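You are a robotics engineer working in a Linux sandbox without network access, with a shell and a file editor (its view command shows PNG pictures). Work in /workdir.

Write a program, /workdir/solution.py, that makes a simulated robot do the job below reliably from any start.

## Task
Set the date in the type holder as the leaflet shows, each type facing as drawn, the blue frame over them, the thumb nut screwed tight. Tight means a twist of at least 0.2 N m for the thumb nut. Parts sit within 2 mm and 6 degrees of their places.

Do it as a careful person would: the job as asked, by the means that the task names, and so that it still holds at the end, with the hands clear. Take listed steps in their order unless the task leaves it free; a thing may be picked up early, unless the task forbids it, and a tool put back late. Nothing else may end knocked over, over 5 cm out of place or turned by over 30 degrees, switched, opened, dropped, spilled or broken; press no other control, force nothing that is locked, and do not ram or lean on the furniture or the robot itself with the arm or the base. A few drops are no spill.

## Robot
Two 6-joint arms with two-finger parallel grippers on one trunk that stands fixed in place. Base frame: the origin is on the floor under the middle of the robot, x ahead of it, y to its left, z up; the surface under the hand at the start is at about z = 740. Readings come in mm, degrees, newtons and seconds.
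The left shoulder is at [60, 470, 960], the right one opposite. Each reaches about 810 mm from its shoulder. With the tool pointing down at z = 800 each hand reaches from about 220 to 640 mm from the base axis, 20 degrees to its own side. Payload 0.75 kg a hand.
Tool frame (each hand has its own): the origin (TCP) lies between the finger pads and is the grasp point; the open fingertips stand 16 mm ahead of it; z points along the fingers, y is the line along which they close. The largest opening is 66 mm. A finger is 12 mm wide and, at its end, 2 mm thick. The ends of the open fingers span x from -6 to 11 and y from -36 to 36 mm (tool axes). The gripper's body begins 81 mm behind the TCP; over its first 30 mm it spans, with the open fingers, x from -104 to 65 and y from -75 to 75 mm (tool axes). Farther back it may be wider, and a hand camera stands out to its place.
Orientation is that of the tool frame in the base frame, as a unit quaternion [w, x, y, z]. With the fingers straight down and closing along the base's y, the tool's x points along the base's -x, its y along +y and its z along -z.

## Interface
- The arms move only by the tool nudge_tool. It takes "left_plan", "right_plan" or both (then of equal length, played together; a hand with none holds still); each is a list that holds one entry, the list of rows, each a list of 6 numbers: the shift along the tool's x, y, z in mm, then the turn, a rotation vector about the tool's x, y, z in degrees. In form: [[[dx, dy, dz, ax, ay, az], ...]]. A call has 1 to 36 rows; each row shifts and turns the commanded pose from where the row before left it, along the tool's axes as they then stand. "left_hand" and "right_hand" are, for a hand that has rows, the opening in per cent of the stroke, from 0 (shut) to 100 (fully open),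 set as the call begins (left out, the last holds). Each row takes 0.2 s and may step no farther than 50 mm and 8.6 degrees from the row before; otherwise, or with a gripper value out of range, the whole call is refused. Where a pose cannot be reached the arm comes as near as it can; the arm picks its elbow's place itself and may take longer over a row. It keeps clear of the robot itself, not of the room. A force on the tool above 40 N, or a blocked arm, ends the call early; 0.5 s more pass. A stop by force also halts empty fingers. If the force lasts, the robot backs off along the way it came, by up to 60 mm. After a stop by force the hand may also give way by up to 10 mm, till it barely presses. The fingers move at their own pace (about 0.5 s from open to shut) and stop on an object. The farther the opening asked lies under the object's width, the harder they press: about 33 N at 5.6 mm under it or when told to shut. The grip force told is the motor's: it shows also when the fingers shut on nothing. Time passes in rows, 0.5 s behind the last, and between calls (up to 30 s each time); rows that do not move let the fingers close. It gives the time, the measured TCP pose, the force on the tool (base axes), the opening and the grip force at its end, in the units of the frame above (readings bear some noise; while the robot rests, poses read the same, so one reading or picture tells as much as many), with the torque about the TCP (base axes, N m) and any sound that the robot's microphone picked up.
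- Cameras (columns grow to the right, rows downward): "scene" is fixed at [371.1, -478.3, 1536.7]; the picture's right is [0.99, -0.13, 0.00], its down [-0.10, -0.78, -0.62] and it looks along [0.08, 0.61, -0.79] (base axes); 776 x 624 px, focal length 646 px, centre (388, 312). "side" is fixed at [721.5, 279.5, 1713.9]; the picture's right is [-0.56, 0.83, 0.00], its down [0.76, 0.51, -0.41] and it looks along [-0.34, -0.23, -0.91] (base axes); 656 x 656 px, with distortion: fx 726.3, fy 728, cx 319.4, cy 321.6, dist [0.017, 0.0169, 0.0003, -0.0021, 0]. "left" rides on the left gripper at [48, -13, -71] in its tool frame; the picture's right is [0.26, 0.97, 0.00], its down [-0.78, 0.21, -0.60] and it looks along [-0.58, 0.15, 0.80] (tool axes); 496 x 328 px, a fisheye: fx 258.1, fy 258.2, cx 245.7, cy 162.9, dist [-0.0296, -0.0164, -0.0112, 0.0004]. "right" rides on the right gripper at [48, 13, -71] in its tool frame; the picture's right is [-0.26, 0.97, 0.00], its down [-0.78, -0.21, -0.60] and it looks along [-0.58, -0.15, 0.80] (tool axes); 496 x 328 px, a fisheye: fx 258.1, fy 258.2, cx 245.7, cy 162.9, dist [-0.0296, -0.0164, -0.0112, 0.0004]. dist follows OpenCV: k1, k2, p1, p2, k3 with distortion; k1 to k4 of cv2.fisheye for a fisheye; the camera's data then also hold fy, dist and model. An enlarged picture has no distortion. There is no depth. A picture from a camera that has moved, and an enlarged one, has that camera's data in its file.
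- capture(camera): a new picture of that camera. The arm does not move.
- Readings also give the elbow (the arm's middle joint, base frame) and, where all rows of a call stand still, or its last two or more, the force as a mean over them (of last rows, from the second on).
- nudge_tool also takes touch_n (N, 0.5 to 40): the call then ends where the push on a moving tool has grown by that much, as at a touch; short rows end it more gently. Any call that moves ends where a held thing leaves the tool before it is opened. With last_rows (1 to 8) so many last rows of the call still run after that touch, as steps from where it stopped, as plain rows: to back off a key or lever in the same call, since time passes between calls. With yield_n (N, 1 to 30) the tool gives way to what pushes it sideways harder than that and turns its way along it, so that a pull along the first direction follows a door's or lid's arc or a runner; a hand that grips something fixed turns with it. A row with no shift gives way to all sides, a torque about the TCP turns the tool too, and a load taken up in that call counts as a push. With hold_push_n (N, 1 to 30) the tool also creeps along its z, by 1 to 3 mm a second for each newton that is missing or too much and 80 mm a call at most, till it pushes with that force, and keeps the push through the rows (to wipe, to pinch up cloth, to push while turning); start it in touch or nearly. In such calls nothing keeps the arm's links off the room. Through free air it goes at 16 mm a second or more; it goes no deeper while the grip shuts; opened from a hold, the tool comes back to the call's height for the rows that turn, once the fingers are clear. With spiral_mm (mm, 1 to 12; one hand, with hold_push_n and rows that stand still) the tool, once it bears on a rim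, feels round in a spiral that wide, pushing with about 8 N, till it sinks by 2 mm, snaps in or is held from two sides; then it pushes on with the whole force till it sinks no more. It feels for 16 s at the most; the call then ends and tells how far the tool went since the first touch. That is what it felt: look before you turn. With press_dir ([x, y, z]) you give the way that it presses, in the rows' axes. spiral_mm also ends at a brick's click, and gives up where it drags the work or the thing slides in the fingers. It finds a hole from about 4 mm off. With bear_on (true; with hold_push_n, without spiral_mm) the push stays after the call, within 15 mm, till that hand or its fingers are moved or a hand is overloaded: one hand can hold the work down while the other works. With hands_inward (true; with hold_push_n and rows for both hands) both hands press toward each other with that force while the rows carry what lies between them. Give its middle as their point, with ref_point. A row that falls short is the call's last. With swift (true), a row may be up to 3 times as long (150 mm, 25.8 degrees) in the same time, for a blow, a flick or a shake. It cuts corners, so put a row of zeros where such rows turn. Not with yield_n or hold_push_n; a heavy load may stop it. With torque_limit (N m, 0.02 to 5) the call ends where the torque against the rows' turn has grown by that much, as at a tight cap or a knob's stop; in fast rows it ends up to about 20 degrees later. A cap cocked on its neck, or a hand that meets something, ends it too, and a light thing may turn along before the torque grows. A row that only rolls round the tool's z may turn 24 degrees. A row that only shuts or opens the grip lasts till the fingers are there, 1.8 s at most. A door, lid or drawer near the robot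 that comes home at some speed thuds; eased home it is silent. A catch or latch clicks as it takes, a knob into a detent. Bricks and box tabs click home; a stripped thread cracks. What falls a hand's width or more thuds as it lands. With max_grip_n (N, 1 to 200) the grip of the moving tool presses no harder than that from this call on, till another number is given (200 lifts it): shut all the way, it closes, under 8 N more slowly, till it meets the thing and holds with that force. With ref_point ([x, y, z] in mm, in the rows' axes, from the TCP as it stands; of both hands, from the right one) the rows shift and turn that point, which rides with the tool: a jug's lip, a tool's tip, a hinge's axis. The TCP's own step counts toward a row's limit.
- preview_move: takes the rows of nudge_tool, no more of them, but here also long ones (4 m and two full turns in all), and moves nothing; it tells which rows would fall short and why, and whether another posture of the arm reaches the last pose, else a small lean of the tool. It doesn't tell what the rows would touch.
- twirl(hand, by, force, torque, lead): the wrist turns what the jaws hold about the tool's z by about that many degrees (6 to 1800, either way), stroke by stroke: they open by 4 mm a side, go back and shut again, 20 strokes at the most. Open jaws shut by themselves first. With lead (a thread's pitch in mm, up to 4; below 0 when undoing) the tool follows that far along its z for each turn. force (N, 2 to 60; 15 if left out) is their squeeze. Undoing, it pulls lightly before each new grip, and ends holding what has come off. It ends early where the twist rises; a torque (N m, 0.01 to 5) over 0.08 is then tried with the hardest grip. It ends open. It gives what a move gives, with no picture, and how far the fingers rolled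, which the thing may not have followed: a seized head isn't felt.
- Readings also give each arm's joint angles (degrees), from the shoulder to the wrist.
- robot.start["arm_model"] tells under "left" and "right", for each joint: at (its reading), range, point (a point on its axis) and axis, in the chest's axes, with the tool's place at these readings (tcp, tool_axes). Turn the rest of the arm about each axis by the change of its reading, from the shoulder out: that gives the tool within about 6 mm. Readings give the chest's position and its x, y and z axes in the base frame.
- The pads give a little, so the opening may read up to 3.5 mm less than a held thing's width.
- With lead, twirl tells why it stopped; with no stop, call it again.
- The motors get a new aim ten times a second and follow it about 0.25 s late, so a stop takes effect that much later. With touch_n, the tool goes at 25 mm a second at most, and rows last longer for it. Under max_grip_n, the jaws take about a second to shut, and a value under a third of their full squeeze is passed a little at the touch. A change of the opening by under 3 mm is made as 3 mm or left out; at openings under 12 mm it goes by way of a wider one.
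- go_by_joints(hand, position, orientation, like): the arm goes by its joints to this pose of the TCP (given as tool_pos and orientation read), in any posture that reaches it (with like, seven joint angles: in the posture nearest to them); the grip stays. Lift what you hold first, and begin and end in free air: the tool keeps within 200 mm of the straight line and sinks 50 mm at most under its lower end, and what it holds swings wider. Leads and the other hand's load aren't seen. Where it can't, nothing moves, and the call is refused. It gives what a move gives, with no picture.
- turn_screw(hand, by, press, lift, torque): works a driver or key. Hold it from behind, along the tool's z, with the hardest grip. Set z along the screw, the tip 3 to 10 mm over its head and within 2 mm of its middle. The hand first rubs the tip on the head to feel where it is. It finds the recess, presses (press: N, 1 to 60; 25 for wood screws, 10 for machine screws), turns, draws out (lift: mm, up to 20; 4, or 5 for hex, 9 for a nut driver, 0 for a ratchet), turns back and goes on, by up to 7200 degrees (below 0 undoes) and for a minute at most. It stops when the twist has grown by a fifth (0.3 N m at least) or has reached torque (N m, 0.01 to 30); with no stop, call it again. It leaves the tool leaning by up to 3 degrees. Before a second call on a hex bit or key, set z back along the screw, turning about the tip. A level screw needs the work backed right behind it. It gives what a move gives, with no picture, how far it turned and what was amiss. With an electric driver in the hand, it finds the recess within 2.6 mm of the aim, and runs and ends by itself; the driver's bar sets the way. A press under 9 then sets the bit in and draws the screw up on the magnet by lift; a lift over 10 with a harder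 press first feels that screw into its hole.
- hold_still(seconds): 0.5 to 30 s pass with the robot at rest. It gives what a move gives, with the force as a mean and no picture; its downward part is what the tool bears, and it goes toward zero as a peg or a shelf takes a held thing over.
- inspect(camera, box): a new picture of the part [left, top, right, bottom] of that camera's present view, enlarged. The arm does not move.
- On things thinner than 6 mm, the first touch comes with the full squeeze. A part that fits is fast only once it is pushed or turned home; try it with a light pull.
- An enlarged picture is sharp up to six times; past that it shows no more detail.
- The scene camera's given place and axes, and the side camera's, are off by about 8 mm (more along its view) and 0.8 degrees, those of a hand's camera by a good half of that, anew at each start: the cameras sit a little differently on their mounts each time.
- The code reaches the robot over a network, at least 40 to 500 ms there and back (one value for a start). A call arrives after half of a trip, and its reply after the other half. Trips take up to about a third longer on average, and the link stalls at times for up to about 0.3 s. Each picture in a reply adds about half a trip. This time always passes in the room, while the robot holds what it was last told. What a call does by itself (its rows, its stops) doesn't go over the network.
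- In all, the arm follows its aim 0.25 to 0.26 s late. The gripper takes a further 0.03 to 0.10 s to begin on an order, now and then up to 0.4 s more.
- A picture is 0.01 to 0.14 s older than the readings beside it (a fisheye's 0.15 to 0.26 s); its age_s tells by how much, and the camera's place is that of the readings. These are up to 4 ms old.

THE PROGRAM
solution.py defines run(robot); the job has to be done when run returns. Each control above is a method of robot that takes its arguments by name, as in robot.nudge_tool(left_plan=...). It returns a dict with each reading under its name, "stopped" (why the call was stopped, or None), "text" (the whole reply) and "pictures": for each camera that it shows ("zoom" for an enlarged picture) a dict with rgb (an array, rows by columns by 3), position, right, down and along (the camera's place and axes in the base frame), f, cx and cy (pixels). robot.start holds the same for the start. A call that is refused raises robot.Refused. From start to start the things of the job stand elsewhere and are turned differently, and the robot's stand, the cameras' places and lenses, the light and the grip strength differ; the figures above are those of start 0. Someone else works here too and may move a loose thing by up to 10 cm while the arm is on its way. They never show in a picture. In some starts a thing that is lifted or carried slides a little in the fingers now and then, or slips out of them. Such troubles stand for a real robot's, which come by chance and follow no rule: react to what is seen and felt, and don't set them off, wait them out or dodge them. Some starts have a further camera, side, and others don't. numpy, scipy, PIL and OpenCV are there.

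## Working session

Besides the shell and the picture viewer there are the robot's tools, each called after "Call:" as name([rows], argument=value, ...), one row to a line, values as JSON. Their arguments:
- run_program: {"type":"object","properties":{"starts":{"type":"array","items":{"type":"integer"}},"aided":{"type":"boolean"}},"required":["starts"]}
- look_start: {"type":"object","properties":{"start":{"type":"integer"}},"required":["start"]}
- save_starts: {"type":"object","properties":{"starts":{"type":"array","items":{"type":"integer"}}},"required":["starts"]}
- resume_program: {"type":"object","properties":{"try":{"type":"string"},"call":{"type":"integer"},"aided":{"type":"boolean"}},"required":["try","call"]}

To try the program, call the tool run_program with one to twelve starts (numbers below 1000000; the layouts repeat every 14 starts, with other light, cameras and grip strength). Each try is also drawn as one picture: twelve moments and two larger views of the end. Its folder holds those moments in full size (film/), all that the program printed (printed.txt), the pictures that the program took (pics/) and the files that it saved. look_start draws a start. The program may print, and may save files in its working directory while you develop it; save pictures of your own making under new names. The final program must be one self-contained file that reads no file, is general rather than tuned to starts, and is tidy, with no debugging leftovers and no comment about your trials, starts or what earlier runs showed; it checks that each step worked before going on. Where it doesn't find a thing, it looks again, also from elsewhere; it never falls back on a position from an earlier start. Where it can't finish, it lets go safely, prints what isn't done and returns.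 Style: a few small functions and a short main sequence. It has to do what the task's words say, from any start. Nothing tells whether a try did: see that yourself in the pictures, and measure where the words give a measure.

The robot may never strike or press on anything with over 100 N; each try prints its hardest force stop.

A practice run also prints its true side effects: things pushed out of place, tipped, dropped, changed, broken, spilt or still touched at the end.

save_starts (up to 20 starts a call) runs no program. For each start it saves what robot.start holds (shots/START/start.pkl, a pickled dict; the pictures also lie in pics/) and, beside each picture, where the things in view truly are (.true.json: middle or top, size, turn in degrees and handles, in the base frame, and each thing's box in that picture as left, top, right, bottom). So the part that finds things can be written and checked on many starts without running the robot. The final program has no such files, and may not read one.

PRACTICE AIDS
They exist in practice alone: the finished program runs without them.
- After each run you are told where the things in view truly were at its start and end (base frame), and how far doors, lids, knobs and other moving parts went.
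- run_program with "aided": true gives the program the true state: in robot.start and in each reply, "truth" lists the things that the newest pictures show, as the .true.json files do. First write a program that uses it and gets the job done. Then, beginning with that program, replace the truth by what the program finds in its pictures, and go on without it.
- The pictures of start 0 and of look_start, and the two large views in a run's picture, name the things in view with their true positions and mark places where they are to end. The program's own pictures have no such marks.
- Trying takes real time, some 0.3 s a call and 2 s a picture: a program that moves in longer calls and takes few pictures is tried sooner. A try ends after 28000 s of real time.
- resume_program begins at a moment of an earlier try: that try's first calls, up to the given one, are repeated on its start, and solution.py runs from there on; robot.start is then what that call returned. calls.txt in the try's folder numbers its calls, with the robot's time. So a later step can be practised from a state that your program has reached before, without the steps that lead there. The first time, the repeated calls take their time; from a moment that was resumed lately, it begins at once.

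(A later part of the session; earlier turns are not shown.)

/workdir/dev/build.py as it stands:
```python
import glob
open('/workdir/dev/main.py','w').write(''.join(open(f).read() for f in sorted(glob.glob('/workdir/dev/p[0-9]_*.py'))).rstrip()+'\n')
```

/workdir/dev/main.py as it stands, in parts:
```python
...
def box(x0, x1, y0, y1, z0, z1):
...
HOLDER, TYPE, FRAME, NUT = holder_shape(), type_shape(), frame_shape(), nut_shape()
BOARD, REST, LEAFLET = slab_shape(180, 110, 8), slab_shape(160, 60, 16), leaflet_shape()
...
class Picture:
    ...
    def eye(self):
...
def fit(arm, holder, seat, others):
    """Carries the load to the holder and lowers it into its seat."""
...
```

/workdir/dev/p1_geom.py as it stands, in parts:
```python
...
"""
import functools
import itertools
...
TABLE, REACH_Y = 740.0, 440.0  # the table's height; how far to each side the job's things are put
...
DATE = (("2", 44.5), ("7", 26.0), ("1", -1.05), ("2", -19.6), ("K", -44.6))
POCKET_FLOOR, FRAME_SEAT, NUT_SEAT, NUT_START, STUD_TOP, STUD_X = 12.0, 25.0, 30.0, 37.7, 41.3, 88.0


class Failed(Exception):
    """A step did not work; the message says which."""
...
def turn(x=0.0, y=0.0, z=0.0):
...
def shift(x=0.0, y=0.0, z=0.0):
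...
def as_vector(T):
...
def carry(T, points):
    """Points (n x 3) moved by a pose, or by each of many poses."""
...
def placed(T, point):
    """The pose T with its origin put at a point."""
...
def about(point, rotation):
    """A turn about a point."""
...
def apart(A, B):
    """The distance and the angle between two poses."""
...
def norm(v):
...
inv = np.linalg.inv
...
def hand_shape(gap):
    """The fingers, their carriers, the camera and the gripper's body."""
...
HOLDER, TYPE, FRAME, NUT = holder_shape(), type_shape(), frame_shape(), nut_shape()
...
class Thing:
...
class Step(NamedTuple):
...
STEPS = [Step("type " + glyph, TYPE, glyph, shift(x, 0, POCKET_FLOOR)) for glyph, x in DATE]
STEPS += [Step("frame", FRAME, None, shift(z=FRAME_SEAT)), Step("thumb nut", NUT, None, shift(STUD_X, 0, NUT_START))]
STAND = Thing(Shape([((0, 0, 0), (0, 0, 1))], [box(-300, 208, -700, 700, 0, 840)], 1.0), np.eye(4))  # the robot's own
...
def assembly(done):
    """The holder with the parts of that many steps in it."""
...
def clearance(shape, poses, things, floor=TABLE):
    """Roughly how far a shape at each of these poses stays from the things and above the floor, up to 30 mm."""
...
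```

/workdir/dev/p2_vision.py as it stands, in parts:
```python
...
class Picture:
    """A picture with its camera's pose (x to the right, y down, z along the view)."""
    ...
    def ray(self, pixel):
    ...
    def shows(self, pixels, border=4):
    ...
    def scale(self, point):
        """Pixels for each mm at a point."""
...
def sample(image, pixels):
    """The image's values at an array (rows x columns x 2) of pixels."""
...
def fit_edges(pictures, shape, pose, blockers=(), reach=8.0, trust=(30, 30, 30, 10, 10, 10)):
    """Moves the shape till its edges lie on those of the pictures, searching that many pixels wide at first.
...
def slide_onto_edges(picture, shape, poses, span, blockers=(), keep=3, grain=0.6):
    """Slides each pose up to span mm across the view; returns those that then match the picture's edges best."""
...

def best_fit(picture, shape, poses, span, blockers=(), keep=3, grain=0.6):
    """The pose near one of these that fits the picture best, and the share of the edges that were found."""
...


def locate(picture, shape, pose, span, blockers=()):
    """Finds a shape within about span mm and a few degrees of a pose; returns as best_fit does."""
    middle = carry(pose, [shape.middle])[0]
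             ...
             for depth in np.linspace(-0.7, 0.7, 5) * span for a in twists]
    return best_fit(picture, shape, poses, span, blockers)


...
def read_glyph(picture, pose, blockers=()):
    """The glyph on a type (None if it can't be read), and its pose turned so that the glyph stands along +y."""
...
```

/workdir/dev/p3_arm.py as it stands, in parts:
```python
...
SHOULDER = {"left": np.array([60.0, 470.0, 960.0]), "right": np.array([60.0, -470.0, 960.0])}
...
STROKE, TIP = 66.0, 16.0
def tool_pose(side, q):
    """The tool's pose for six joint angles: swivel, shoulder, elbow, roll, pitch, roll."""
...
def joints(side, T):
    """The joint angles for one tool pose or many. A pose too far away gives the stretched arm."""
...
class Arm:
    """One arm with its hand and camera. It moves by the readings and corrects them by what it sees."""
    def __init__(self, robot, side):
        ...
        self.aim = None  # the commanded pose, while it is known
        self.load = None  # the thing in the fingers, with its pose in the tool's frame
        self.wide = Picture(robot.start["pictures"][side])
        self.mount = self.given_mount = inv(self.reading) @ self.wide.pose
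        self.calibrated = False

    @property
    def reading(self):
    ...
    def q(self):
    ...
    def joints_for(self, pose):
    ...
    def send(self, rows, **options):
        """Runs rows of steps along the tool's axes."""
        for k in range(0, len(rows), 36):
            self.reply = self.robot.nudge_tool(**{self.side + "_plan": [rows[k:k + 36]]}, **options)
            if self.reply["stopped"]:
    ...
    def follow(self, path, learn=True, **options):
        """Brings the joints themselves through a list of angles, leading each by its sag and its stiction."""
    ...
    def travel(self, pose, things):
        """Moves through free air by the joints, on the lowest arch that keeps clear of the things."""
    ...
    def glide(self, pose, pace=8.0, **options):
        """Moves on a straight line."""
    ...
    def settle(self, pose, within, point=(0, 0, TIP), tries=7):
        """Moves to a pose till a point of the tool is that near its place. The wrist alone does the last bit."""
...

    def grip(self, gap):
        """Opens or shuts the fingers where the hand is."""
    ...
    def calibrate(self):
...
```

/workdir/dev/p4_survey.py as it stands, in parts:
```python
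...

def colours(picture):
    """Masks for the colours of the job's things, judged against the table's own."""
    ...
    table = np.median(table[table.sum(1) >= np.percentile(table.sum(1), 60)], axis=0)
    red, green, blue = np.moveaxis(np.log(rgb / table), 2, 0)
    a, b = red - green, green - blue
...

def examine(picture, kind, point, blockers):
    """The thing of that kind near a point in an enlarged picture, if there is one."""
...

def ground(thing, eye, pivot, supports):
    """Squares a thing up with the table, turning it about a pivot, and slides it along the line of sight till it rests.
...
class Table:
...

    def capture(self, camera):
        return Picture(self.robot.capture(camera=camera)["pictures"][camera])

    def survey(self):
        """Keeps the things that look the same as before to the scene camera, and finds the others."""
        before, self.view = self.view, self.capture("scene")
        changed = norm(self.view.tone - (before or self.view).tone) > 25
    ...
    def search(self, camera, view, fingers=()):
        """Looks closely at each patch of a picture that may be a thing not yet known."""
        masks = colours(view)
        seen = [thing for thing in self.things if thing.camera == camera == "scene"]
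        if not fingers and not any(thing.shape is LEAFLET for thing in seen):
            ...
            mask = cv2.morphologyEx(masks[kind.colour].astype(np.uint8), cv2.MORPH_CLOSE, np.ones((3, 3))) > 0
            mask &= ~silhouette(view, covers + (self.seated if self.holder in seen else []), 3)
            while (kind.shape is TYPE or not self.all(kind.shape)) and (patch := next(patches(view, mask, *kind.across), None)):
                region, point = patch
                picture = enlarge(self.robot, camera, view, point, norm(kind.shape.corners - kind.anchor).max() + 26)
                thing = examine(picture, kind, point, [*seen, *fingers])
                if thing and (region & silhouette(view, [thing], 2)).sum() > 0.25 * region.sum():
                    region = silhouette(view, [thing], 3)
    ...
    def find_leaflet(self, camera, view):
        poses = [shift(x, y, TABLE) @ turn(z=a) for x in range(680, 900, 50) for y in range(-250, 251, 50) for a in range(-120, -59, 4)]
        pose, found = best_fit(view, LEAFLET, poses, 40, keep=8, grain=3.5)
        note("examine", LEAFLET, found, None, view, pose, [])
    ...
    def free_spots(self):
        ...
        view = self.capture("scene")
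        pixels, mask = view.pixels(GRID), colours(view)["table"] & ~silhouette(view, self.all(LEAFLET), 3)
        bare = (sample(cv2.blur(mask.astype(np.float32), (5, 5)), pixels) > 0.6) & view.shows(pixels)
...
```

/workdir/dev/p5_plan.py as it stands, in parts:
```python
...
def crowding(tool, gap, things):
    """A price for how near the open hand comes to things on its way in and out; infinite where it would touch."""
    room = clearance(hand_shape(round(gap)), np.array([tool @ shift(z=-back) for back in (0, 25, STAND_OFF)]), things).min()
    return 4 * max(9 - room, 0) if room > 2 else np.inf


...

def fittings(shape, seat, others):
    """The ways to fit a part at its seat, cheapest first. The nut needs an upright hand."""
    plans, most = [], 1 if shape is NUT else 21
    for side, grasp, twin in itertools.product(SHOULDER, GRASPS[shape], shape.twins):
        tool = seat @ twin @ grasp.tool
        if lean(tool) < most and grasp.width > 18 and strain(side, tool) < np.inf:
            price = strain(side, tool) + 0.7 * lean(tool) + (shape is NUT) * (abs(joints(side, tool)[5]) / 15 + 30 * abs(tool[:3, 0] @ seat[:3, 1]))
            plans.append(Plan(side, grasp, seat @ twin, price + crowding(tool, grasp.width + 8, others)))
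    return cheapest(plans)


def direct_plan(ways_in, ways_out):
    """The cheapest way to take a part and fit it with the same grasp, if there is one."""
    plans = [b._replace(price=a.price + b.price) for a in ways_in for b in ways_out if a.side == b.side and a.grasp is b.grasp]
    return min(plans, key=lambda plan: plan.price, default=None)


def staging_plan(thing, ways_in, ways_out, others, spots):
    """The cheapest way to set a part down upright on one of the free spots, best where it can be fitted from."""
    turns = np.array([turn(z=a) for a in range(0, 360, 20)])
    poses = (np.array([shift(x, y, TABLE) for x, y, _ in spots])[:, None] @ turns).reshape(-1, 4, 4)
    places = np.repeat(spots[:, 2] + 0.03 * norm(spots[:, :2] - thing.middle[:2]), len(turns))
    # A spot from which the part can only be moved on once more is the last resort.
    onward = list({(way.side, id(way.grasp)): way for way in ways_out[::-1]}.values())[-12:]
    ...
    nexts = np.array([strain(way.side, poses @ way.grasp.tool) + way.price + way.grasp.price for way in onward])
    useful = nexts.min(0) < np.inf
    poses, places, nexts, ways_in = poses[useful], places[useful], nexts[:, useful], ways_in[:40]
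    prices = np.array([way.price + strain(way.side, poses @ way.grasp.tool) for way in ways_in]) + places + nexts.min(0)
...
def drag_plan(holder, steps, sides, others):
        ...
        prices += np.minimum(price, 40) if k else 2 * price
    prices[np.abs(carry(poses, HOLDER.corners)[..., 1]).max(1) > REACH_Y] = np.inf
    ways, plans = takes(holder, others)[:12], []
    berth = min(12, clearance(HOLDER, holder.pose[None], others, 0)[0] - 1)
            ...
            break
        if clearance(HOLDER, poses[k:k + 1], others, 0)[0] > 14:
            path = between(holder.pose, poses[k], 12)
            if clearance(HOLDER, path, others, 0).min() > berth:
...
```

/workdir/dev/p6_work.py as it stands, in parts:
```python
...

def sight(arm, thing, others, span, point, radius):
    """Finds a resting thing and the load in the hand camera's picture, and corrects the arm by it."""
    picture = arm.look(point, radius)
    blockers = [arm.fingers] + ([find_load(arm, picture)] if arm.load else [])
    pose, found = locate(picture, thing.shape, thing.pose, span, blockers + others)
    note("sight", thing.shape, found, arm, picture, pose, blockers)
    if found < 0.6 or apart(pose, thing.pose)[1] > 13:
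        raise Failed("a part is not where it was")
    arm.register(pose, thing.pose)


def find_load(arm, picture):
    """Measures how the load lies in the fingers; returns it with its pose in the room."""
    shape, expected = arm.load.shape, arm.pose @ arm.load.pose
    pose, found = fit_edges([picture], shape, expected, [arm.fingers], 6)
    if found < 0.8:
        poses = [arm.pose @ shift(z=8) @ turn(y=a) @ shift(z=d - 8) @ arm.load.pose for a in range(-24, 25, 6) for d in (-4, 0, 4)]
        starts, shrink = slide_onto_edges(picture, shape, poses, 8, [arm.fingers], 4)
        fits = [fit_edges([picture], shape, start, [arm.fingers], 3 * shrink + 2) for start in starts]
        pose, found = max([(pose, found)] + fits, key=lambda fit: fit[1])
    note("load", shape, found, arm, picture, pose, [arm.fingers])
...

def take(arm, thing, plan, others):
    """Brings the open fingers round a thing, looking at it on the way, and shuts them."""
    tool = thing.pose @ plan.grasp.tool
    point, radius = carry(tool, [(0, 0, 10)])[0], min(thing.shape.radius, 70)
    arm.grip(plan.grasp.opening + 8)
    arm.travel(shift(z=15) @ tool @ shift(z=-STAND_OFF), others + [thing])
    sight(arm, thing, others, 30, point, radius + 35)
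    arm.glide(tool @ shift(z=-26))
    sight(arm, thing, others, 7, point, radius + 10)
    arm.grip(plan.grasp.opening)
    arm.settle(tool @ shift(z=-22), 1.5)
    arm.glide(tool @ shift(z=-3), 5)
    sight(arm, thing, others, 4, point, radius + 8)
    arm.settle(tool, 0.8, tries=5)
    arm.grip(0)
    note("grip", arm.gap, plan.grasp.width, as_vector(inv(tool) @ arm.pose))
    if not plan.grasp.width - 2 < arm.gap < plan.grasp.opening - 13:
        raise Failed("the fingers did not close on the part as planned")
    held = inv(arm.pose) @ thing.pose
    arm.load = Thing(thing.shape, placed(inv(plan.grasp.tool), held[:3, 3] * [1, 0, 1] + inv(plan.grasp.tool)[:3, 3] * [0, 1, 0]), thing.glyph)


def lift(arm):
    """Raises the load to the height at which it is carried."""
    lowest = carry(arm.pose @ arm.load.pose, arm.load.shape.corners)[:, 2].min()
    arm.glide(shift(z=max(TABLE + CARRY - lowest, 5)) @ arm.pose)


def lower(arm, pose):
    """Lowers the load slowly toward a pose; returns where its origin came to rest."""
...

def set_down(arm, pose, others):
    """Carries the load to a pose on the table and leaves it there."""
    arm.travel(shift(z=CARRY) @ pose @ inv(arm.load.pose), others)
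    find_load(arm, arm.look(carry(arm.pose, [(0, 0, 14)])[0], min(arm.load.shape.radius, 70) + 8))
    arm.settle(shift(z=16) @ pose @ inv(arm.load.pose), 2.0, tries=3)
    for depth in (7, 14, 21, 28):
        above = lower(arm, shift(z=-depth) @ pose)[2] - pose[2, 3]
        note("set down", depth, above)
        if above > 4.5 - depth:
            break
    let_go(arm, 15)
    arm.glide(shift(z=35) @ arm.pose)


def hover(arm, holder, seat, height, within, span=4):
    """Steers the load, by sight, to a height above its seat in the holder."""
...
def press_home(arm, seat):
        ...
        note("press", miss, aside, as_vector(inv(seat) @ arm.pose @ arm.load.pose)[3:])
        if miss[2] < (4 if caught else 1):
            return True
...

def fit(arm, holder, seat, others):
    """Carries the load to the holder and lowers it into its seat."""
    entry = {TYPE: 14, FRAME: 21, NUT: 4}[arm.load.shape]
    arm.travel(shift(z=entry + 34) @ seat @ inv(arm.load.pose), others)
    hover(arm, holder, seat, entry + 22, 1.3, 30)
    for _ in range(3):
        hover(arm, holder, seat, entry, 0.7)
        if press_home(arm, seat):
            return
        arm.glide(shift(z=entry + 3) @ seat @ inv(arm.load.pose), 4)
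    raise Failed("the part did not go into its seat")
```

```bash
cd /workdir; cat runs/023_start29/log.txt; python3 mont.py v/a.png 4 0.6 runs/023_start29/o*.jpg
```

```text
[5] examine 1 LEAFLET 0.99 None [703.3 -56.3 739.4  -0.7  -0.4 -88.9]
[6] examine 2 shape 0.98 None [332.4 202.7 739.9  -0.5   0.5  73.9]
[7] examine 3 FRAME 0.93 None [486.4 308.8 765.9   0.4   1.4  93.2]
[8] examine 4 BOARD 0.87 None [ 473.7 -235.8  740.5   -0.     0.4   77.5]
[9] examine 5 TYPE 0.96 5 [ 460.2 -162.9  748.3   -0.8   -0.9 -102. ]
[10] examine 6 TYPE 0.91 2 [ 269.5  -34.6  743.     0.4   -2.4 -166.4]
[11] examine 7 TYPE 0.97 7 [ 422.6 -190.6  748.8   24.9  -47.4 -115.7]
[12] examine 8 TYPE 0.96 3 [ 502.7 -243.5  748.1   -0.7   -1.1 -102.5]
[13] examine 9 TYPE 0.94 None [ 322.6 -368.6  755.9  116.8    6.8    7. ]
[14] examine 10 TYPE 0.90 None [ 485.6 -336.4  751.5   86.1  -55.8   86.4]
[15] examine 11 NUT 0.24 None [585.7 460.7 754.2  -0.3   8.3  -3.5]
[16] examine 12 NUT 0.91 None [519.3 107.8 746.1  -0.7  -0.   23. ]
[16] time 28.90
```

View /workdir/v/a.png

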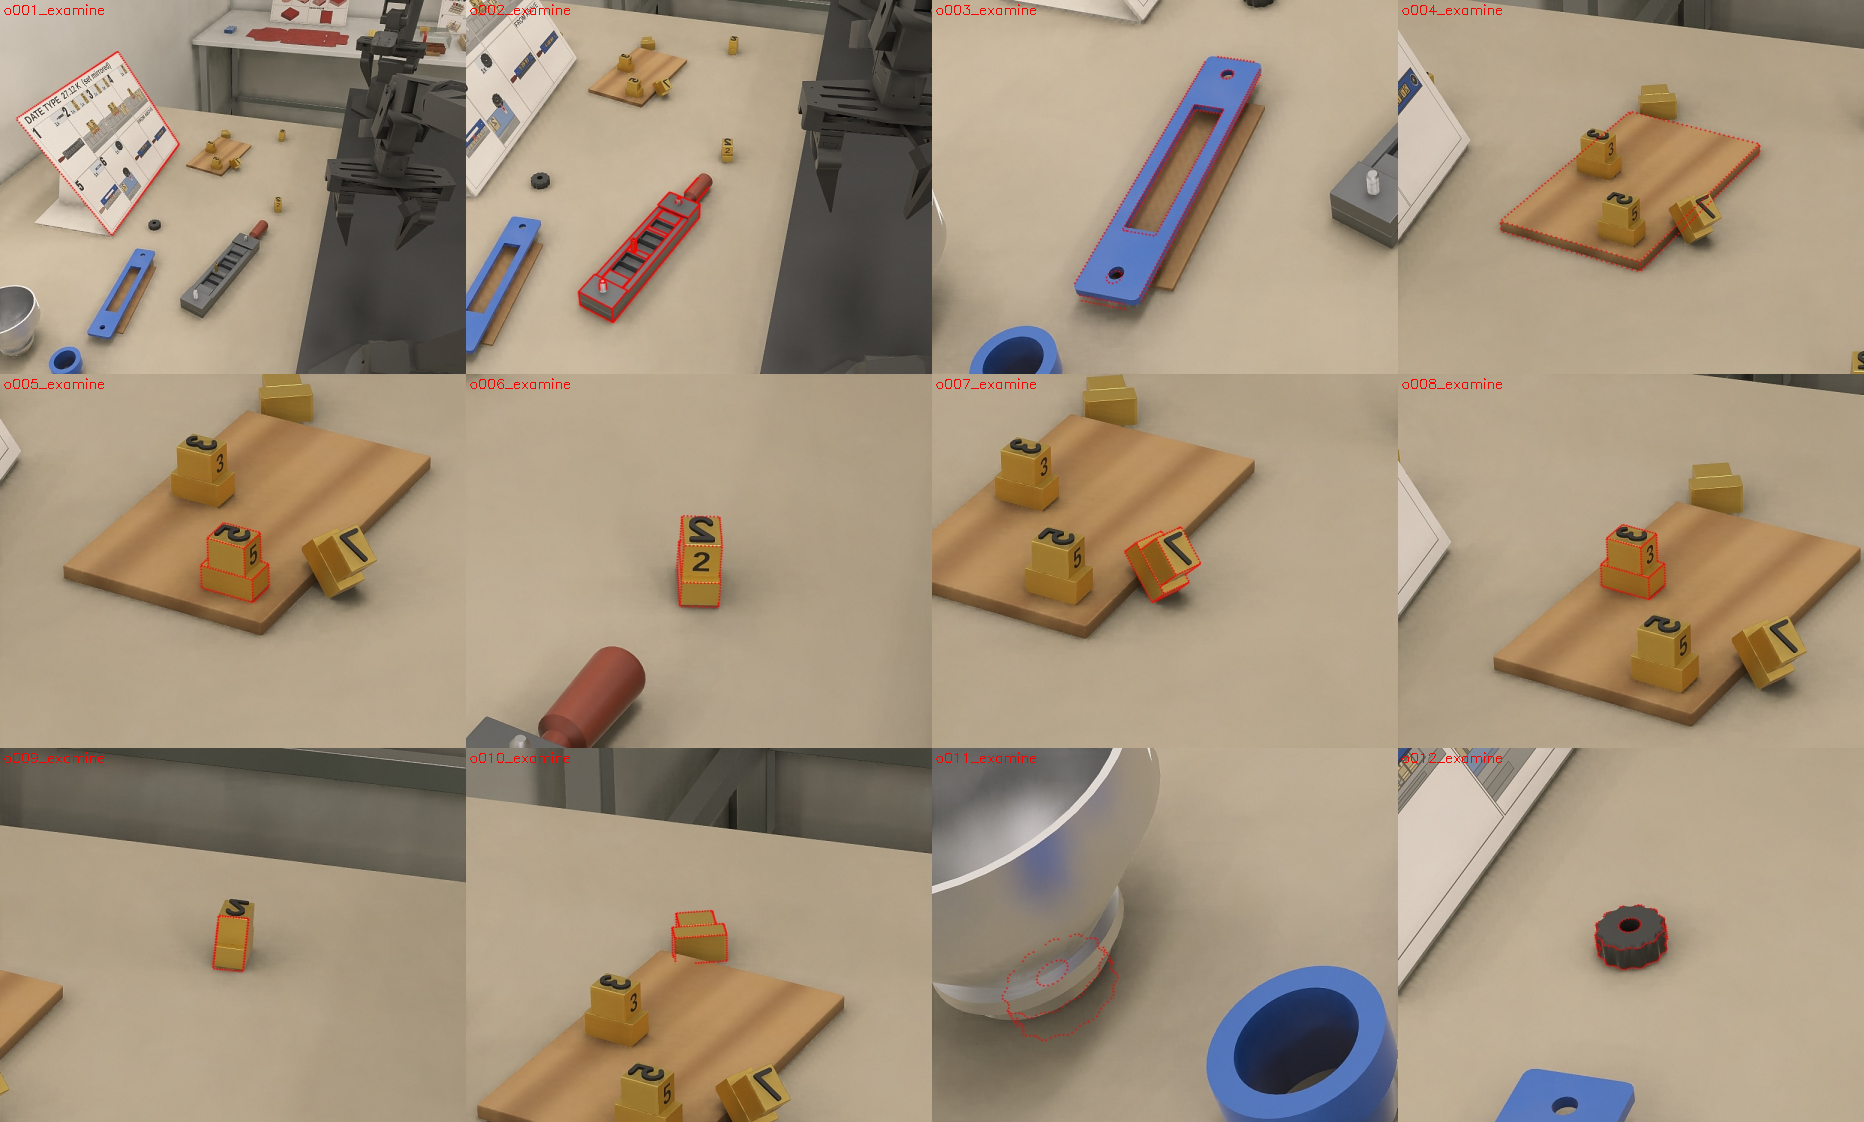

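```bash
cd /workdir/dev; python3 - <<'EOF'
s=open('p2_vision.py').read()
a=s.index('def best_fit(');b=s.index('def locate(')
s=s[:a]+'''def fits(picture, shape, poses, span, blockers=(), keep=3, grain=0.6):
    """Poses near these that fit the picture, each with the share of its edges that were found, the best first."""
    starts, shrink = slide_onto_edges(picture, shape, poses, span, blockers, keep, grain)
    results = [fit_edges([picture], shape, start, blockers, 3 * shrink + 2) for start in starts]
    return sorted(results, key=lambda fit: -fit[1]) or [(poses[0], 0.0)]


'''+s[b:]
s=s.replace("    return best_fit(picture, shape, poses, span, blockers)\n","    return fits(picture, shape, poses, span, blockers)[0]\n").replace("; returns as best_fit does.","; returns as fit_edges does.")
open('p2_vision.py','w').write(s)

s=open('p4_survey.py').read()
a=s.index('def colours(');b=s.index('    red, green, blue =')
s=s[:a]+'''def table_colour(view):
    pixels = view.pixels(GRID[8:-8, 8:-8])
    rgb = sample(view.rgb.astype(np.float32), pixels)[view.shows(pixels)]
    return np.median(rgb[rgb.sum(1) >= np.percentile(rgb.sum(1), 60)], axis=0)


def colours(picture, table):
    """Masks for the colours of the job's things, judged against the table's own."""
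    rgb = cv2.GaussianBlur(picture.rgb.astype(np.float32), (0, 0), 0.7)
'''+s[b:].replace("np.log(rgb / table)","np.log((rgb + 8) / (table + 8))")
a=s.index('def examine(');b=s.index('def ground(')
s=s[:a]+'''def examine(picture, mask, kind, point, blockers):
    """The thing of that kind near a point in an enlarged picture, if there is one. It should fill its patch of colour."""
    mm, (merit, found, best) = picture.scale(point), (0.0, 0.0, None)
    for ways in kind.ways:
        poses = shift(*point) @ np.array(ways) @ shift(*-np.array(kind.anchor))
        for pose, share in fits(picture, kind.shape, poses, 22, blockers, 5 + len(ways) // 30):
            glyph, pose = read_glyph(picture, pose, blockers) if kind.shape is TYPE else (None, pose)
            thing = Thing(kind.shape, pose, glyph)
            inner, outer = (silhouette(picture, [thing], int(width * mm)) for width in (1, 7))
            spill = (mask & outer & ~inner).sum() / (inner.sum() + 1)
            if share > 0.55 and share - spill + 0.3 * bool(glyph) > merit:
                merit, found, best = share - spill + 0.3 * bool(glyph), share, thing
        if merit > (0.95 if kind.shape is TYPE else 0.7):
            break
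    note("examine", kind.shape, (found, merit), best and best.glyph, picture, best and best.pose, blockers)
    return best if merit > 0.6 else None


'''+s[b:]
s=s.replace("        masks = colours(view)\n","        table = table_colour(view)\n        masks = colours(view, table)\n")
s=s.replace("""                thing = examine(picture, kind, point, [*seen, *fingers])
""","""                unknown = colours(picture, table)[kind.colour] & ~silhouette(picture, covers, 6)
                thing = examine(picture, unknown, kind, point, [*seen, *fingers])
""")
s=s.replace("""            mask &= ~silhouette(view, covers + (self.seated if self.holder in seen else []), 3)
""","""            covers += self.seated if self.holder in seen else []
            mask &= ~silhouette(view, covers, 3)
""")
s=s.replace("best_fit(view, LEAFLET, poses, 40, keep=8, grain=3.5)","fits(view, LEAFLET, poses, 40, keep=8, grain=3.5)[0]")
s=s.replace('colours(view)["table"]','colours(view, table_colour(view))["table"]')
open('p4_survey.py','w').write(s)
EOF
python3 build.py; cat > mock.py <<'EOF'
from s0 import *
import wrap,sys
class Mock:
    """replays a run's first scene picture and its zooms"""
    def __init__(s,d):
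        fs=sorted(glob.glob(d+'/pics/*.png'));s.wide=pic([f for f in fs if 'scene' in f and '000_' not in f][0]);s.z=[pic(f) for f in fs if 'zoom' in f]
        s.z=[z for z in s.z if norm(np.array(z['position'])-s.wide['position'])<1];s.miss=0
    def capture(s,camera): return dict(pictures={camera:s.wide})
    def inspect(s,camera,box):
        W=Picture(s.wide);c=(np.array(box[:2])+box[2:])/2;w=box[2]-box[0]
        def cost(z):
            Z=Picture(z);return norm(W.pixels(Z.eye+1000*Z.ray(Z.size/2))-c)/w+abs(np.log(Z.size[0]/Z.f*W.f/w))
        z=min(s.z,key=cost)
        if cost(z)>0.5:
            s.miss+=1;k=776/w;z=dict(s.wide);z['rgb']=cv2.resize(s.wide['rgb'][box[1]:box[3],box[0]:box[2]],None,fx=k,fy=k,interpolation=cv2.INTER_CUBIC)
            z.update(f=z['f']*k,cx=(z['cx']-box[0])*k,cy=(z['cy']-box[1])*k);z.pop('fy',None)
        return dict(pictures=dict(zoom=z))
if __name__=='__main__':
    for d in sys.argv[1:]:
        s=int(d.split('start')[-1]);os.makedirs(f'/tmp/m{s}',exist_ok=True);os.chdir(f'/tmp/m{s}');os.system('rm -f *.jpg');N[0]=0;wrap.LOG=open('log.txt','w')
        M=Mock(d);T=Table(M);t0=time.time();T.survey();print(s,s%14,f'{time.time()-t0:.0f}s',M.miss,compare(T.things,known(s)),flush=True)
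EOF
python3 mock.py /workdir/runs/023_start29; cat /tmp/m29/log.txt
```

```text
29 1 13s 0 HOLDER:18/0/1 1=None:26/-6/90 K:MISSING 2:28/0/1 7:22/7/44 2:22/0/1 FRAME:15/0/1 NUT:18/0/1 5:23/-2/0 REST:15/0/1 BOARD:24/0/0 3:24/-2/1
 examine 1 LEAFLET 0.99 None [703.3 -56.3 739.4  -0.7  -0.4 -88.9]
 examine 2 shape (0.98 0.98) None [332.4 202.7 739.9  -0.5   0.5  73.9]
 examine 3 FRAME (0.93 0.93) None [486.4 308.7 765.8   0.3   1.4  93.2]
 examine 4 BOARD (0.83 0.82) None [ 473.8 -236.2  740.3   -0.     0.5   77.5]
 examine 5 TYPE (0.96 1.26) 5 [ 460.3 -163.2  748.1   -0.8   -0.9 -102. ]
 examine 6 TYPE (0.90 1.20) 2 [ 269.4  -34.4  742.4    0.1    1.3 -166.5]
 examine 7 TYPE (0.97 1.27) 7 [ 423.1 -192.2  747.7   25.   -47.3 -115.8]
 examine 8 TYPE (0.96 1.26) 3 [ 502.7 -243.5  748.1   -0.7   -1.1 -102.5]
 examine 9 TYPE (0.87 1.17) 2 [ 322.  -378.3  743.6   -3.1    0.2   -0.8]
 examine 10 TYPE (0.90 0.90) None [ 485.6 -336.4  751.5   86.1  -55.8   86.4]
 examine 11 NUT (0.00 0.00) None None
 examine 12 NUT (0.91 0.91) None [519.2 107.9 746.2  -0.6  -0.2  -6.9]
```

```bash
cd /workdir/dev; python3 - <<'EOF'
s=open('p1_geom.py').read()
s=s.replace('''STEPS += [Step("frame", FRAME, None, shift(z=FRAME_SEAT)), Step("thumb nut", NUT, None, shift(STUD_X, 0, NUT_START))]''','''STEPS += [Step("frame", FRAME, None, shift(z=FRAME_SEAT))]
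STEPS += [Step(name, NUT, None, shift(STUD_X, 0, NUT_START)) for name in ("thumb nut", "tightening the nut")]''')
s=s.replace('''STUD_X = 12.0, 25.0, 30.0, 37.7, 41.3, 88.0
''','''STUD_X = 12.0, 25.0, 30.0, 37.7, 41.3, 88.0
PITCH, TIGHT = 1.25, 0.33  # the stud's thread; the twist in N m that the nut is given
''')
open('p1_geom.py','w').write(s)

s=open('p3_arm.py').read()
s=s.replace('''        self.calibrated = False
''','''        self.calibrated = self.parked = False
''')
s=s.replace('''        for k in range(0, len(rows), 36):
''','''        self.parked = False
        for k in range(0, len(rows), 36):
''')
s=s.replace('''    def grip(self, gap):''','''    def screw(self, step, limit):
        """Rolls the tool on in steps, following the thread. Tells whether the twist grew by the limit."""
        rows = [[0, 0, PITCH * step / 360, 0, 0, step]] * int(np.clip((166 - self.q[5]) / step, 1, 36))
        self.reply, self.aim = self.robot.nudge_tool(**{self.side + "_plan": [rows]}, torque_limit=limit), None
        return "torque" in (self.reply["stopped"] or "")

    def park(self, things):
        """Folds the arm away over the robot's stand."""
        self.twist, self.offset = np.eye(4), np.zeros(3)
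        self.travel(tool_pose(self.side, [80 if self.side == "right" else -80, -30, 135, 0, 75, 0]), things)
        self.parked = True

    def grip(self, gap):''')
open('p3_arm.py','w').write(s)

s=open('p5_plan.py').read()
s=s.replace('''    room = clearance(hand_shape(round(gap)), np.array([tool @ shift(z=-back) for back in (0, 25, STAND_OFF)]), things).min()
    return 4 * max(9 - room, 0) if room > 2 else np.inf
''','''    hand, poses = hand_shape(round(gap)), np.array([tool @ shift(z=-back) for back in (0, 25, STAND_OFF)])
    room = clearance(hand, poses, things).min()
    berth = clearance(hand, poses, [thing for thing in things if thing.shape is LEAFLET], 0).min()
    return 4 * max(9 - room, 0) + 30 - berth if room > 2 else np.inf
''')
a=s.index('def fittings(');b=s.index('def direct_plan')
s=s[:a]+'''def fittings(shape, seat, others):
    """The ways to fit a part at its seat, cheapest first."""
    plans = []
    for side, grasp, twin in itertools.product(SHOULDER, GRASPS[shape], shape.twins):
        tool = seat @ twin @ grasp.tool
        if lean(tool) < (1 if shape is NUT else 21) and grasp.width > 18 and strain(side, tool) < np.inf:
            price = strain(side, tool) + 0.7 * lean(tool) + crowding(tool, grasp.width + 8, others)
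            if shape is NUT:  # the camera should look along the holder, and the wrist have some way to roll
                price += 30 * abs(tool[:3, 0] @ seat[:3, 1]) + max(joints(side, tool)[5], 0) / 10
            plans.append(Plan(side, grasp, seat @ twin, price))
    if shape is NUT and rolling_room(seat[None], others)[0] < 12:
        return []
    return cheapest(plans)


def rolling_room(seats, others):
    """How far the hand stays from the leaflet as it rolls right round over each seat."""
    tools = seats[:, None] @ np.array(attitudes(range(0, 360, 20))) @ GRASPS[NUT][0].tool
    leaflets = [thing for thing in others if thing.shape is LEAFLET]
    return clearance(hand_shape(40), tools.reshape(-1, 4, 4), leaflets, 0).reshape(len(seats), -1).min(1)


'''+s[b:]
s=s.replace("    useful = nexts.min(0) < np.inf\n","    useful = (nexts.min(0) < np.inf) & (np.abs(carry(poses, thing.shape.corners)[..., 1]).max(1) < REACH_Y)\n")
s=s.replace("    prices[np.abs(carry(poses, HOLDER.corners)[..., 1]).max(1) > REACH_Y] = np.inf\n","    prices[(np.abs(carry(poses, HOLDER.corners)[..., 1]).max(1) > REACH_Y) | (norm(moves) < 25)] = np.inf\n")
s=s.replace("        if clearance(HOLDER, poses[k:k + 1], others, 0)[0] > 14:\n","        if clearance(HOLDER, poses[k:k + 1], others, 0)[0] > 14 and rolling_room(poses[k:k + 1] @ STEPS[-1].seat, others)[0] > 25:\n")
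s=s.replace("""    turns = np.array([turn(z=a) for a in range(0, 360, 20)])
""","""    if not (ways_in and len(spots)):
        return None
    turns = np.array(attitudes(range(0, 360, 20)))
""")
open('p5_plan.py','w').write(s)

s=open('p6_work.py').read()
a=s.index('def sight(');b=s.index('def find_load')
s=s[:a]+'''def sight(arm, thing, others, span, point, radius):
    """Finds a resting thing and the load in the hand camera's picture, and corrects the arm by it."""
    picture = arm.look(point, radius)
    blockers = [arm.fingers] + ([find_load(arm, picture)] if arm.load else []) + others
    pose, found = locate(picture, thing.shape, thing.pose, span, blockers)
    note("sight", thing.shape, found, arm, picture, pose, blockers)
    if found < 0.6 or apart(pose, thing.pose)[1] > 20:
        raise Failed("a part is not where it was")
    if thing.glyph:
        glyph, upright = read_glyph(picture, pose, blockers)
        if glyph and (glyph != thing.glyph or apart(upright, pose)[1] > 90):
            raise Failed("a type is not the one expected")
    if thing.shape.radius < 50:
        thing.pose = about(thing.middle, turn(z=as_vector(pose @ inv(thing.pose))[5])) @ thing.pose
    picture.pose = thing.pose @ inv(pose) @ picture.pose
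    arm.register(pose, thing.pose)
    return picture


'''+s[b:]
a=s.index('def take(');b=s.index('def lift')
s=s[:a]+'''def take(arm, thing, plan, others):
    """Brings the open fingers round a thing, looking at it on the way, and shuts them."""
    def tool(back):
        return thing.pose @ plan.grasp.tool @ shift(z=-back)
    point, radius = carry(tool(0), [(0, 0, 10)])[0], min(thing.shape.radius, 70)
    arm.grip(plan.grasp.opening + 8)
    arm.travel(shift(z=15) @ tool(STAND_OFF), others + [thing])
    sight(arm, thing, others, 36, point, radius + 40)
    arm.glide(tool(26))
    sight(arm, thing, others, 7, point, radius + 10)
    arm.grip(plan.grasp.opening)
    arm.settle(tool(22), 1.5)
    arm.glide(tool(3), 5)
    sight(arm, thing, others, 4, point, radius + 8)
    arm.settle(tool(0), 0.8, tries=5)
    arm.grip(0)
    note("grip", arm.gap, plan.grasp.width, as_vector(inv(tool(0)) @ arm.pose))
    if not plan.grasp.width - 2.5 < arm.gap < plan.grasp.opening - 12:
        raise Failed("the fingers did not close on the part as planned")
    held, planned = inv(arm.pose) @ thing.pose, inv(plan.grasp.tool)
    return Thing(thing.shape, placed(planned, held[:3, 3] * [1, 0, 1] + planned[:3, 3] * [0, 1, 0]), thing.glyph)


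def fetch(arm, thing, plan, others):
    arm.load = take(arm, thing, plan, others)
    lift(arm)


'''+s[b:]
a=s.index('def set_down(');b=s.index('def hover')
s=s[:a]+'''def set_down(arm, pose, others):
    """Carries the load to a pose on the table and leaves it there."""
    arm.travel(shift(z=CARRY) @ pose @ inv(arm.load.pose), others)
    with contextlib.suppress(Failed):
        find_load(arm, arm.look(carry(arm.pose, [(0, 0, 14)])[0], min(arm.load.shape.radius, 70) + 8))
    arm.settle(shift(z=18) @ pose @ inv(arm.load.pose), 2.0, tries=3)
    for depth in (7, 14, 21, 28):
        above = lower(arm, shift(z=-depth) @ pose)[2] - pose[2, 3]
        note("set down", depth, above)
        if above > 4.5 - depth:
            break
    let_go(arm, 15)


'''+s[b:]
s=s.replace("        if miss[2] < (4 if caught else 1):","        if miss[2] < (1 if not caught else 2.2 if arm.load.shape is NUT else 4):")
a=s.index('def fit(arm')
s=s[:a]+'''def fit(arm, holder, seat, others):
    """Carries the load to the holder, lowers it into its seat, lets go and looks whether it sits there."""
    part = Thing(arm.load.shape, seat)
    entry = {TYPE: 14, FRAME: 21, NUT: 8}[part.shape]
    arm.travel(shift(z=entry + 34) @ seat @ inv(arm.load.pose), others)
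    hover(arm, holder, seat, entry + 22, 1.3, 30)
    for _ in range(3):
        hover(arm, holder, seat, entry, 0.7)
        if press_home(arm, seat):
            break
        arm.glide(shift(z=entry + 3) @ seat @ inv(arm.load.pose), 4)
    else:
        raise Failed("the part did not go into its seat")
    if part.shape is NUT:
        arm.screw(8, 0.2)
    let_go(arm, 9)
    picture = sight(arm, holder, [part], 6, part.middle, 85 if part.shape is FRAME else 50)
    pose, found = locate(picture, part.shape, seat, 3, [arm.fingers, holder])
    note("sight", part.shape, found, arm, picture, pose, [arm.fingers, holder])
    note("seated", as_vector(inv(seat) @ pose))
    if found < 0.5 or not sits(Thing(part.shape, pose), seat):
        raise Failed("the part does not sit in its seat")


def sits(part, seat):
    turned = min(apart(part.pose @ twin, seat)[1] for twin in part.shape.twins)
    return norm(part.middle - carry(seat, [part.shape.middle])[0]) < 2.5 and turned < {TYPE: 6, FRAME: 2, NUT: 20}[part.shape]


def drag(arm, holder, plan, others):
    """Slides the holder over the table to another place."""
    take(arm, holder, plan, others)
    distance, angle = apart(holder.pose, plan.target)
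    path = between(holder.pose, plan.target, int(max(distance / 5, angle / 2)) + 1) @ inv(holder.pose) @ arm.pose
    arm.follow([arm.joints_for(tool) for tool in path[1:]], learn=False)
    let_go(arm, 18)


def grip_nut(arm, nut):
    """Winds the open hand back and grips the nut on the stud, centred and square to its lobes."""
    arm.follow(list(np.linspace(arm.q, [*arm.q[:5], -145], 5)[1:]), learn=False)
    picture = arm.look(nut.middle, 28)
    pose, found = locate(picture, NUT, nut.pose, 6, [arm.fingers])
    note("sight", NUT, found, arm, picture, pose, [arm.fingers])
    if found < 0.5:
        raise Failed("the nut is not on the stud")
    nut.pose = shift(*pose[:3, 3]) @ turn(z=np.degrees(np.arctan2(pose[1, 0], pose[0, 0])))
    arm.settle(min((nut.pose @ twin @ GRASPS[NUT][0].tool for twin in NUT.twins), key=lambda tool: apart(tool, arm.pose)[1]), 0.7, tries=5)
    arm.grip(0)
    if not 24 < arm.gap < 29:
        raise Failed("the fingers did not close on the nut")


def tighten(arm, holder, plan, others):
    """Runs the nut down stroke by stroke, then tightens it slowly with a fresh grip."""
    nut, tool, snug = Thing(NUT, plan.target), plan.target @ plan.grasp.tool, False
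    arm.grip(41)
    arm.travel(shift(z=STAND_OFF + 15) @ tool, others)
    sight(arm, holder, [nut], 36, nut.middle, 85)
    arm.settle(shift(z=20) @ tool, 1.5)
    sight(arm, holder, [nut], 7, nut.middle, 60)
    for _ in range(16):
        grip_nut(arm, nut)
        height = nut.pose[2, 3] - holder.pose[2, 3] - NUT_SEAT
        stopped = arm.screw(2, TIGHT) if snug else arm.screw(8, 0.2)
        twist, held = abs(arm.reply[arm.side + "_ft_torque"][2]), arm.gap > 24
        note("stroke", height, snug, stopped, twist, arm.gap, arm.q[5], arm.reading[:3, 3], arm.reply[arm.side + "_contact_force"])
        arm.grip(41)
        if snug and stopped and held and height < 2.5:
            return
        snug = stopped or snug and height < 2.5
    raise Failed("the nut did not get tight")


'''
open('p6_work.py','w').write(s)
s=open('p1_geom.py').read().replace("import functools","import contextlib\nimport functools");open('p1_geom.py','w').write(s)
EOF
cat > p7_main.py <<'EOF'
# ---------------------------------------------------------------- the job

def candidates(table):
    """The loose parts that the next step may use. A fallen type whose face can't be read is stood up first."""
    step = STEPS[table.done]
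    parts = table.all(step.shape)
    return [part for part in parts if part.glyph == step.glyph] or [part for part in parts if not part.glyph and part.pose[2, 2] < 0.9]


def look_around(table, arms):
    """Looks with the hands' cameras till the holder and the next part are found."""
    for side, x, y in (("right", 420, -260), ("left", 420, 260), ("right", 400, -40), ("right", 300, -380), ("left", 300, 120), (None, 0, 0)):
        if table.holder and (candidates(table) or STEPS[table.done] is STEPS[-1]):
            return
        if side is None:
            raise Failed("a part was not found")
        arm = arms[side]
        arm.grip(STROKE)
        arm.travel(shift(x, y, TABLE + 200) @ turn(y=180), table.things)
        table.search(side, arm.look(), [arm.fingers])
        arm.park(table.things)


def next_move(table):
    """The next move, its thing and its plan: to fit the part, else to set it down better, else to drag the holder."""
    step, holder, sides = STEPS[table.done], table.holder, SHOULDER
    seat = holder.pose @ step.seat
    if step is STEPS[-1] and (plans := fittings(NUT, seat, table.things)):
        return tighten, holder, plans[0]
    ways = [(part, takes(part, table.besides(part)), fittings(step.shape, seat, table.besides(part))) for part in candidates(table)]
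    for part, ways_in, ways_out in ways:
        if part.glyph == step.glyph and (plan := direct_plan(ways_in, ways_out)):
            return fit, part, plan
    for part, ways_in, ways_out in ways:
        if ways_out and (plan := staging_plan(part, ways_in, ways_out, table.besides(part), table.free_spots())):
            return set_down, part, plan
        if ways_in and step.shape is FRAME:
            sides = {way.side for way in ways_in}
    if plan := drag_plan(holder, STEPS[table.done:-1] or STEPS[-1:], sides, table.besides(holder)):
        return drag, holder, plan
    raise Failed("there is no way to reach the part and its seat")


def advance(table, arms):
    """Looks at the table and makes one move toward the next step."""
    table.survey()
    look_around(table, arms)
    holder, step = table.holder, STEPS[table.done]
    for part in candidates(table):
        if part.glyph == step.glyph and sits(part, holder.pose @ step.seat):
            return table.tick_off(part)
    move, thing, plan = next_move(table)
    note("MOVE", table.done, move.__name__, thing.shape, thing.glyph, thing.middle, plan.side, plan.price, lean(thing.pose @ plan.grasp.tool), plan.grasp.width, as_vector(plan.target))
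    arm, others = arms[plan.side], table.besides(thing)
    table.things = others
    if move in (drag, tighten):
        move(arm, holder, plan, others if move is drag else others + [holder])
    else:
        fetch(arm, thing, plan, others)
        set_down(arm, plan.target, others) if move is set_down else fit(arm, holder, plan.target, others)
    if move in (fit, tighten):
        table.tick_off(thing)


def withdraw(arm, table):
    """Sets down what the hand still holds, frees the fingers and parks the arm."""
    if arm.load and arm.gap > 10:
        lift(arm)
        way = Plan(arm.side, Grasp(inv(arm.load.pose), arm.gap, arm.gap + 15, 0), None, 0)
        plan = staging_plan(Thing(arm.load.shape, arm.pose @ arm.load.pose), [way], [], table.things, table.free_spots())
        set_down(arm, plan.target if plan else arm.origin, table.things)
    arm.load = None
    if arm.reply[arm.side + "_grip_force"] > 5:
        let_go(arm, 14)
    if arm.pose[2, 3] < TABLE + 95:
        arm.glide(shift(z=TABLE + 100 - arm.pose[2, 3]) @ arm.pose)
    if not arm.calibrated:
        arm.grip(STROKE)
        arm.calibrate()
    arm.park(table.things)


def run(robot):
    table, arms, failures = Table(robot), {side: Arm(robot, side) for side in SHOULDER}, 0
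    for moves in range(60):
        try:
            for arm in arms.values():
                if not arm.parked:
                    withdraw(arm, table)
            if table.done == len(STEPS) or failures > 12 or moves > 50:
                break
            advance(table, arms)
        except (Failed, robot.Refused) as trouble:
            failures += 1
            note("FAILED", str(trouble))
            print(f"{STEPS[min(table.done, len(STEPS) - 1)].name}: {trouble}")
    left = [step.name for step in STEPS[table.done:]]
    print("Not done: " + ", ".join(left) if left else "The date is set, the frame is on and the nut is tight.")
EOF
python3 - <<'EOF'
s=open('p4_survey.py').read()
s=s.replace('''    def capture(self, camera):
        return Picture(self.robot.capture(camera=camera)["pictures"][camera])
''','''    def tick_off(self, part):
        """Counts a step as done. The holder, which now has the part in it, is to be found anew."""
        self.things = [thing for thing in self.besides(part) if thing is not self.holder]
        self.done += 1

    def capture(self):
        return Picture(self.robot.capture(camera="scene")["pictures"]["scene"])
''').replace('self.capture("scene")','self.capture()')
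open('p4_survey.py','w').write(s)
s=open('p6_work.py').read()
s=s.replace("    arm.load = take(arm, thing, plan, others)\n","    arm.load, arm.origin = take(arm, thing, plan, others), thing.pose\n")
open('p6_work.py','w').write(s)
s=open('p3_arm.py').read()
s=s.replace("        self.load = None  # the thing in the fingers, with its pose in the tool's frame\n","        self.load = self.origin = None  # the thing in the fingers, with its pose in the tool's frame; where it was taken\n")
open('p3_arm.py','w').write(s)
EOF
python3 build.py
cat > t6.py <<'EOF'
from s0 import *
import sys
LEAF=[(784,116,-76),(719,-41,-88),(790,10,-94.5),(755,-130,-94),(775,48,-82),(807,155,-108),(777,108,-86),(797,-29,-102),(782,60,-98),(746,25,-85),(744,49,-72),(858,-25,-77),(810,0,-97.5),(774,58,-94)]
def world(s):
    T=Table(None);x,y,a=LEAF[s];T.things=known(s)+[Thing(LEAFLET,shift(x,y,TABLE)@turn(z=a))]
    def spots():
        g=true_spots(T.things);return g[((g[:,0]-270)%30==0)|((g[:,1]+400)%30==5)][::1]
    T.free_spots=spots
    return T
if __name__=='__main__':
  for s in (map(int,sys.argv[1:]) if sys.argv[1:] else range(14)):
    T=world(s);out=[];t0=time.time();L=T.all(LEAFLET)
    for _ in range(25):
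        if T.done==8: break
        try: move,t,plan=next_move(T)
        except Failed: out.append(f'NOWAY{T.done}');break
        tools=np.array([(t.pose if move is not tighten else plan.target)@plan.grasp.tool,plan.target@plan.grasp.tool])
        lf=clearance(hand_shape(40),tools,L,0).min()
        out.append(f"{t.glyph or fmt(t.shape)[:2]}{dict(fit='',set_down='~',drag='DRAG',tighten='T')[move.__name__]}{plan.side[0].upper()}{plan.price:.0f}/{lean(tools[0]):.0f}/{lean(tools[1]):.0f}"+(f'!{lf:.0f}' if lf<30 else ''))
        if move is drag: out[-1]+=str(as_vector(inv(t.pose)@plan.target)[[0,1,5]].round())
        if move in(drag,set_down): t.pose=plan.target
        else:
            h=T.holder;T.tick_off(t);T.things.append(Thing(assembly(T.done),h.pose))
    print(s,f'{time.time()-t0:.0f}s',' '.join(out),flush=True)
EOF
(python3 t6.py 0 1 2 3 4 5 6 > /tmp/a.txt 2>&1 &  python3 t6.py 7 8 9 10 11 12 13 > /tmp/b.txt 2>&1; wait); cat /tmp/a.txt /tmp/b.txt
```

```text
Traceback (most recent call last):
  File "/workdir/dev/t6.py", line 15, in <module>
    try: move,t,plan=next_move(T)
                     ~~~~~~~~~^^^
  File "/workdir/dev/main.py", line 1312, in next_move
    seat = holder.pose @ step.seat
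           ^^^^^^^^^^^
AttributeError: 'NoneType' object has no attribute 'pose'
Traceback (most recent call last):
  File "/workdir/dev/t6.py", line 15, in <module>
    try: move,t,plan=next_move(T)
                     ~~~~~~~~~^^^
  File "/workdir/dev/main.py", line 1312, in next_move
    seat = holder.pose @ step.seat
           ^^^^^^^^^^^
AttributeError: 'NoneType' object has no attribute 'pose'
```

```bash
cd /workdir/dev; sed -i 's/    def spots():/    T.all(HOLDER)[0].shape=assembly(0)\n    def spots():/' t6.py; (python3 t6.py 0 1 2 3 4 5 6 > /tmp/a.txt 2>&1 &  python3 t6.py 7 8 9 10 11 12 13 > /tmp/b.txt 2>&1; wait); cat /tmp/a.txt /tmp/b.txt
cd ..; cat > solution.py <<'EOF'
import sys;sys.path.insert(0,'/workdir/dev')
from wrap import *
def run(robot):
    main.run(Spy(robot))
EOF
```

```text
0 17s 2R42/10/10 7L19/0/0 1~R32/10/10!29 1L15/0/0 2~R60/30/30 2L19/0/0 K~R8/0/0 KL5/0/0 FRL46/0/0 NU~L104/30/30 NUL23/0/0!19 shTL11/0/0!19
1 16s 2L24/0/0!11 7~R25/0/0 7L19/0/0 1~R26/0/0 1L15/0/0 2~R29/0/0 2L19/0/0 K~R72/50/50 KL5/0/0 FRL46/0/0 NU~L50/10/10 NUL12/0/0 shTL0/0/0
2 10s 2~R38/20/20 2L5/0/0 7~R37/0/0 7L20/0/0 1~L109/40/40 1L15/0/0 2~R33/0/0 2L31/10/10 KR39/20/20 FRL20/0/0 NUL12/0/0 shTL0/0/0
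3 16s 2~R13/0/0 2L5/0/0 7~R33/10/10 7L19/0/0 1~R41/10/10!24 1L15/0/0 2~R30/0/0 2L19/0/0 K~R21/0/0 KL9/0/0!26 FRL46/0/0 NU~R63/20/20 NUL12/0/0 shTL0/0/0
4 15s 2R5/0/0 7~L50/40/40 7L19/0/0 1R22/0/0!23 2R28/0/0!23 KR13/0/0!23 FRL52/0/0!24 NU~L81/30/30 NUR12/0/0 shTR0/0/0
5 10s 2L5/0/0 7L44/10/10 1~L62/30/30 1L15/0/0 2~R47/30/30 2L19/0/0 K~R11/0/0 KL5/0/0 FRL46/0/0 shDRAGL4/0/0[-16. -30.   0.] NUL12/0/0 shTL0/0/0
6 15s 2~R30/20/20!27 2L5/0/0 7~R24/0/0 7L19/0/0 1L19/0/0 2~L46/40/40 2L19/0/0 KL25/0/0!11 FRL46/0/0 NU~L60/10/10 NUL23/0/0!19 shTL11/0/0!19
7 10s 2R5/0/0 7~L55/40/40 7R20/0/0 1~R45/40/40 1R15/0/0 2R20/0/0 K~R40/40/40 KR5/0/0 FRL98/20/20 NUL17/0/0 shTR0/0/0
8 14s 2~R35/20/20 2L5/0/0 7~R51/30/30!30 7L19/0/0 1L48/20/20 2~R33/0/0!29 2L23/0/0 K~R45/40/40 KL5/0/0 FRL46/0/0 NU~L63/20/20 NUL12/0/0 shTL0/0/0
9 15s 2R26/0/0 7~R66/40/40!29 7R29/0/0 1R26/0/0 2~R46/20/20 2L22/0/0 KR23/0/0 FRL46/0/0 NU~L83/20/20 NUR24/0/0 shTR12/0/0
10 10s 2L5/0/0 7~R28/0/0 7L19/0/0 1~R21/0/0 1L15/0/0 2L44/10/10!17 K~R22/10/10 KL5/0/0 FRL46/0/0 NUL22/0/0!20 shTL10/0/0!20
11 10s shDRAGL53/30/30[-170.   69.   12.] 2~R17/0/0 2L5/0/0 7~R26/0/0 7L19/0/0 1~R50/40/40 1L15/0/0 2~R161/50/50 2L19/0/0 K~R9/0/0 KL5/0/0 FRL49/0/0 NUL12/0/0 shTL0/0/0
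12 10s 2~R27/20/20 2R5/0/0 7R20/0/0 1R28/10/10 2~L78/40/40 2L19/0/0 KR62/20/20 FRL85/20/20 NUL21/0/0 shTR0/0/0
13 13s 2R22/10/10!29 7~R57/30/30!26 7R31/10/10 1R15/0/0 2R20/0/0 KR32/0/0!11 shDRAGR21/0/0[-80.  85.  36.] FRL78/2/3 NUL12/0/0 shTL0/0/0
```

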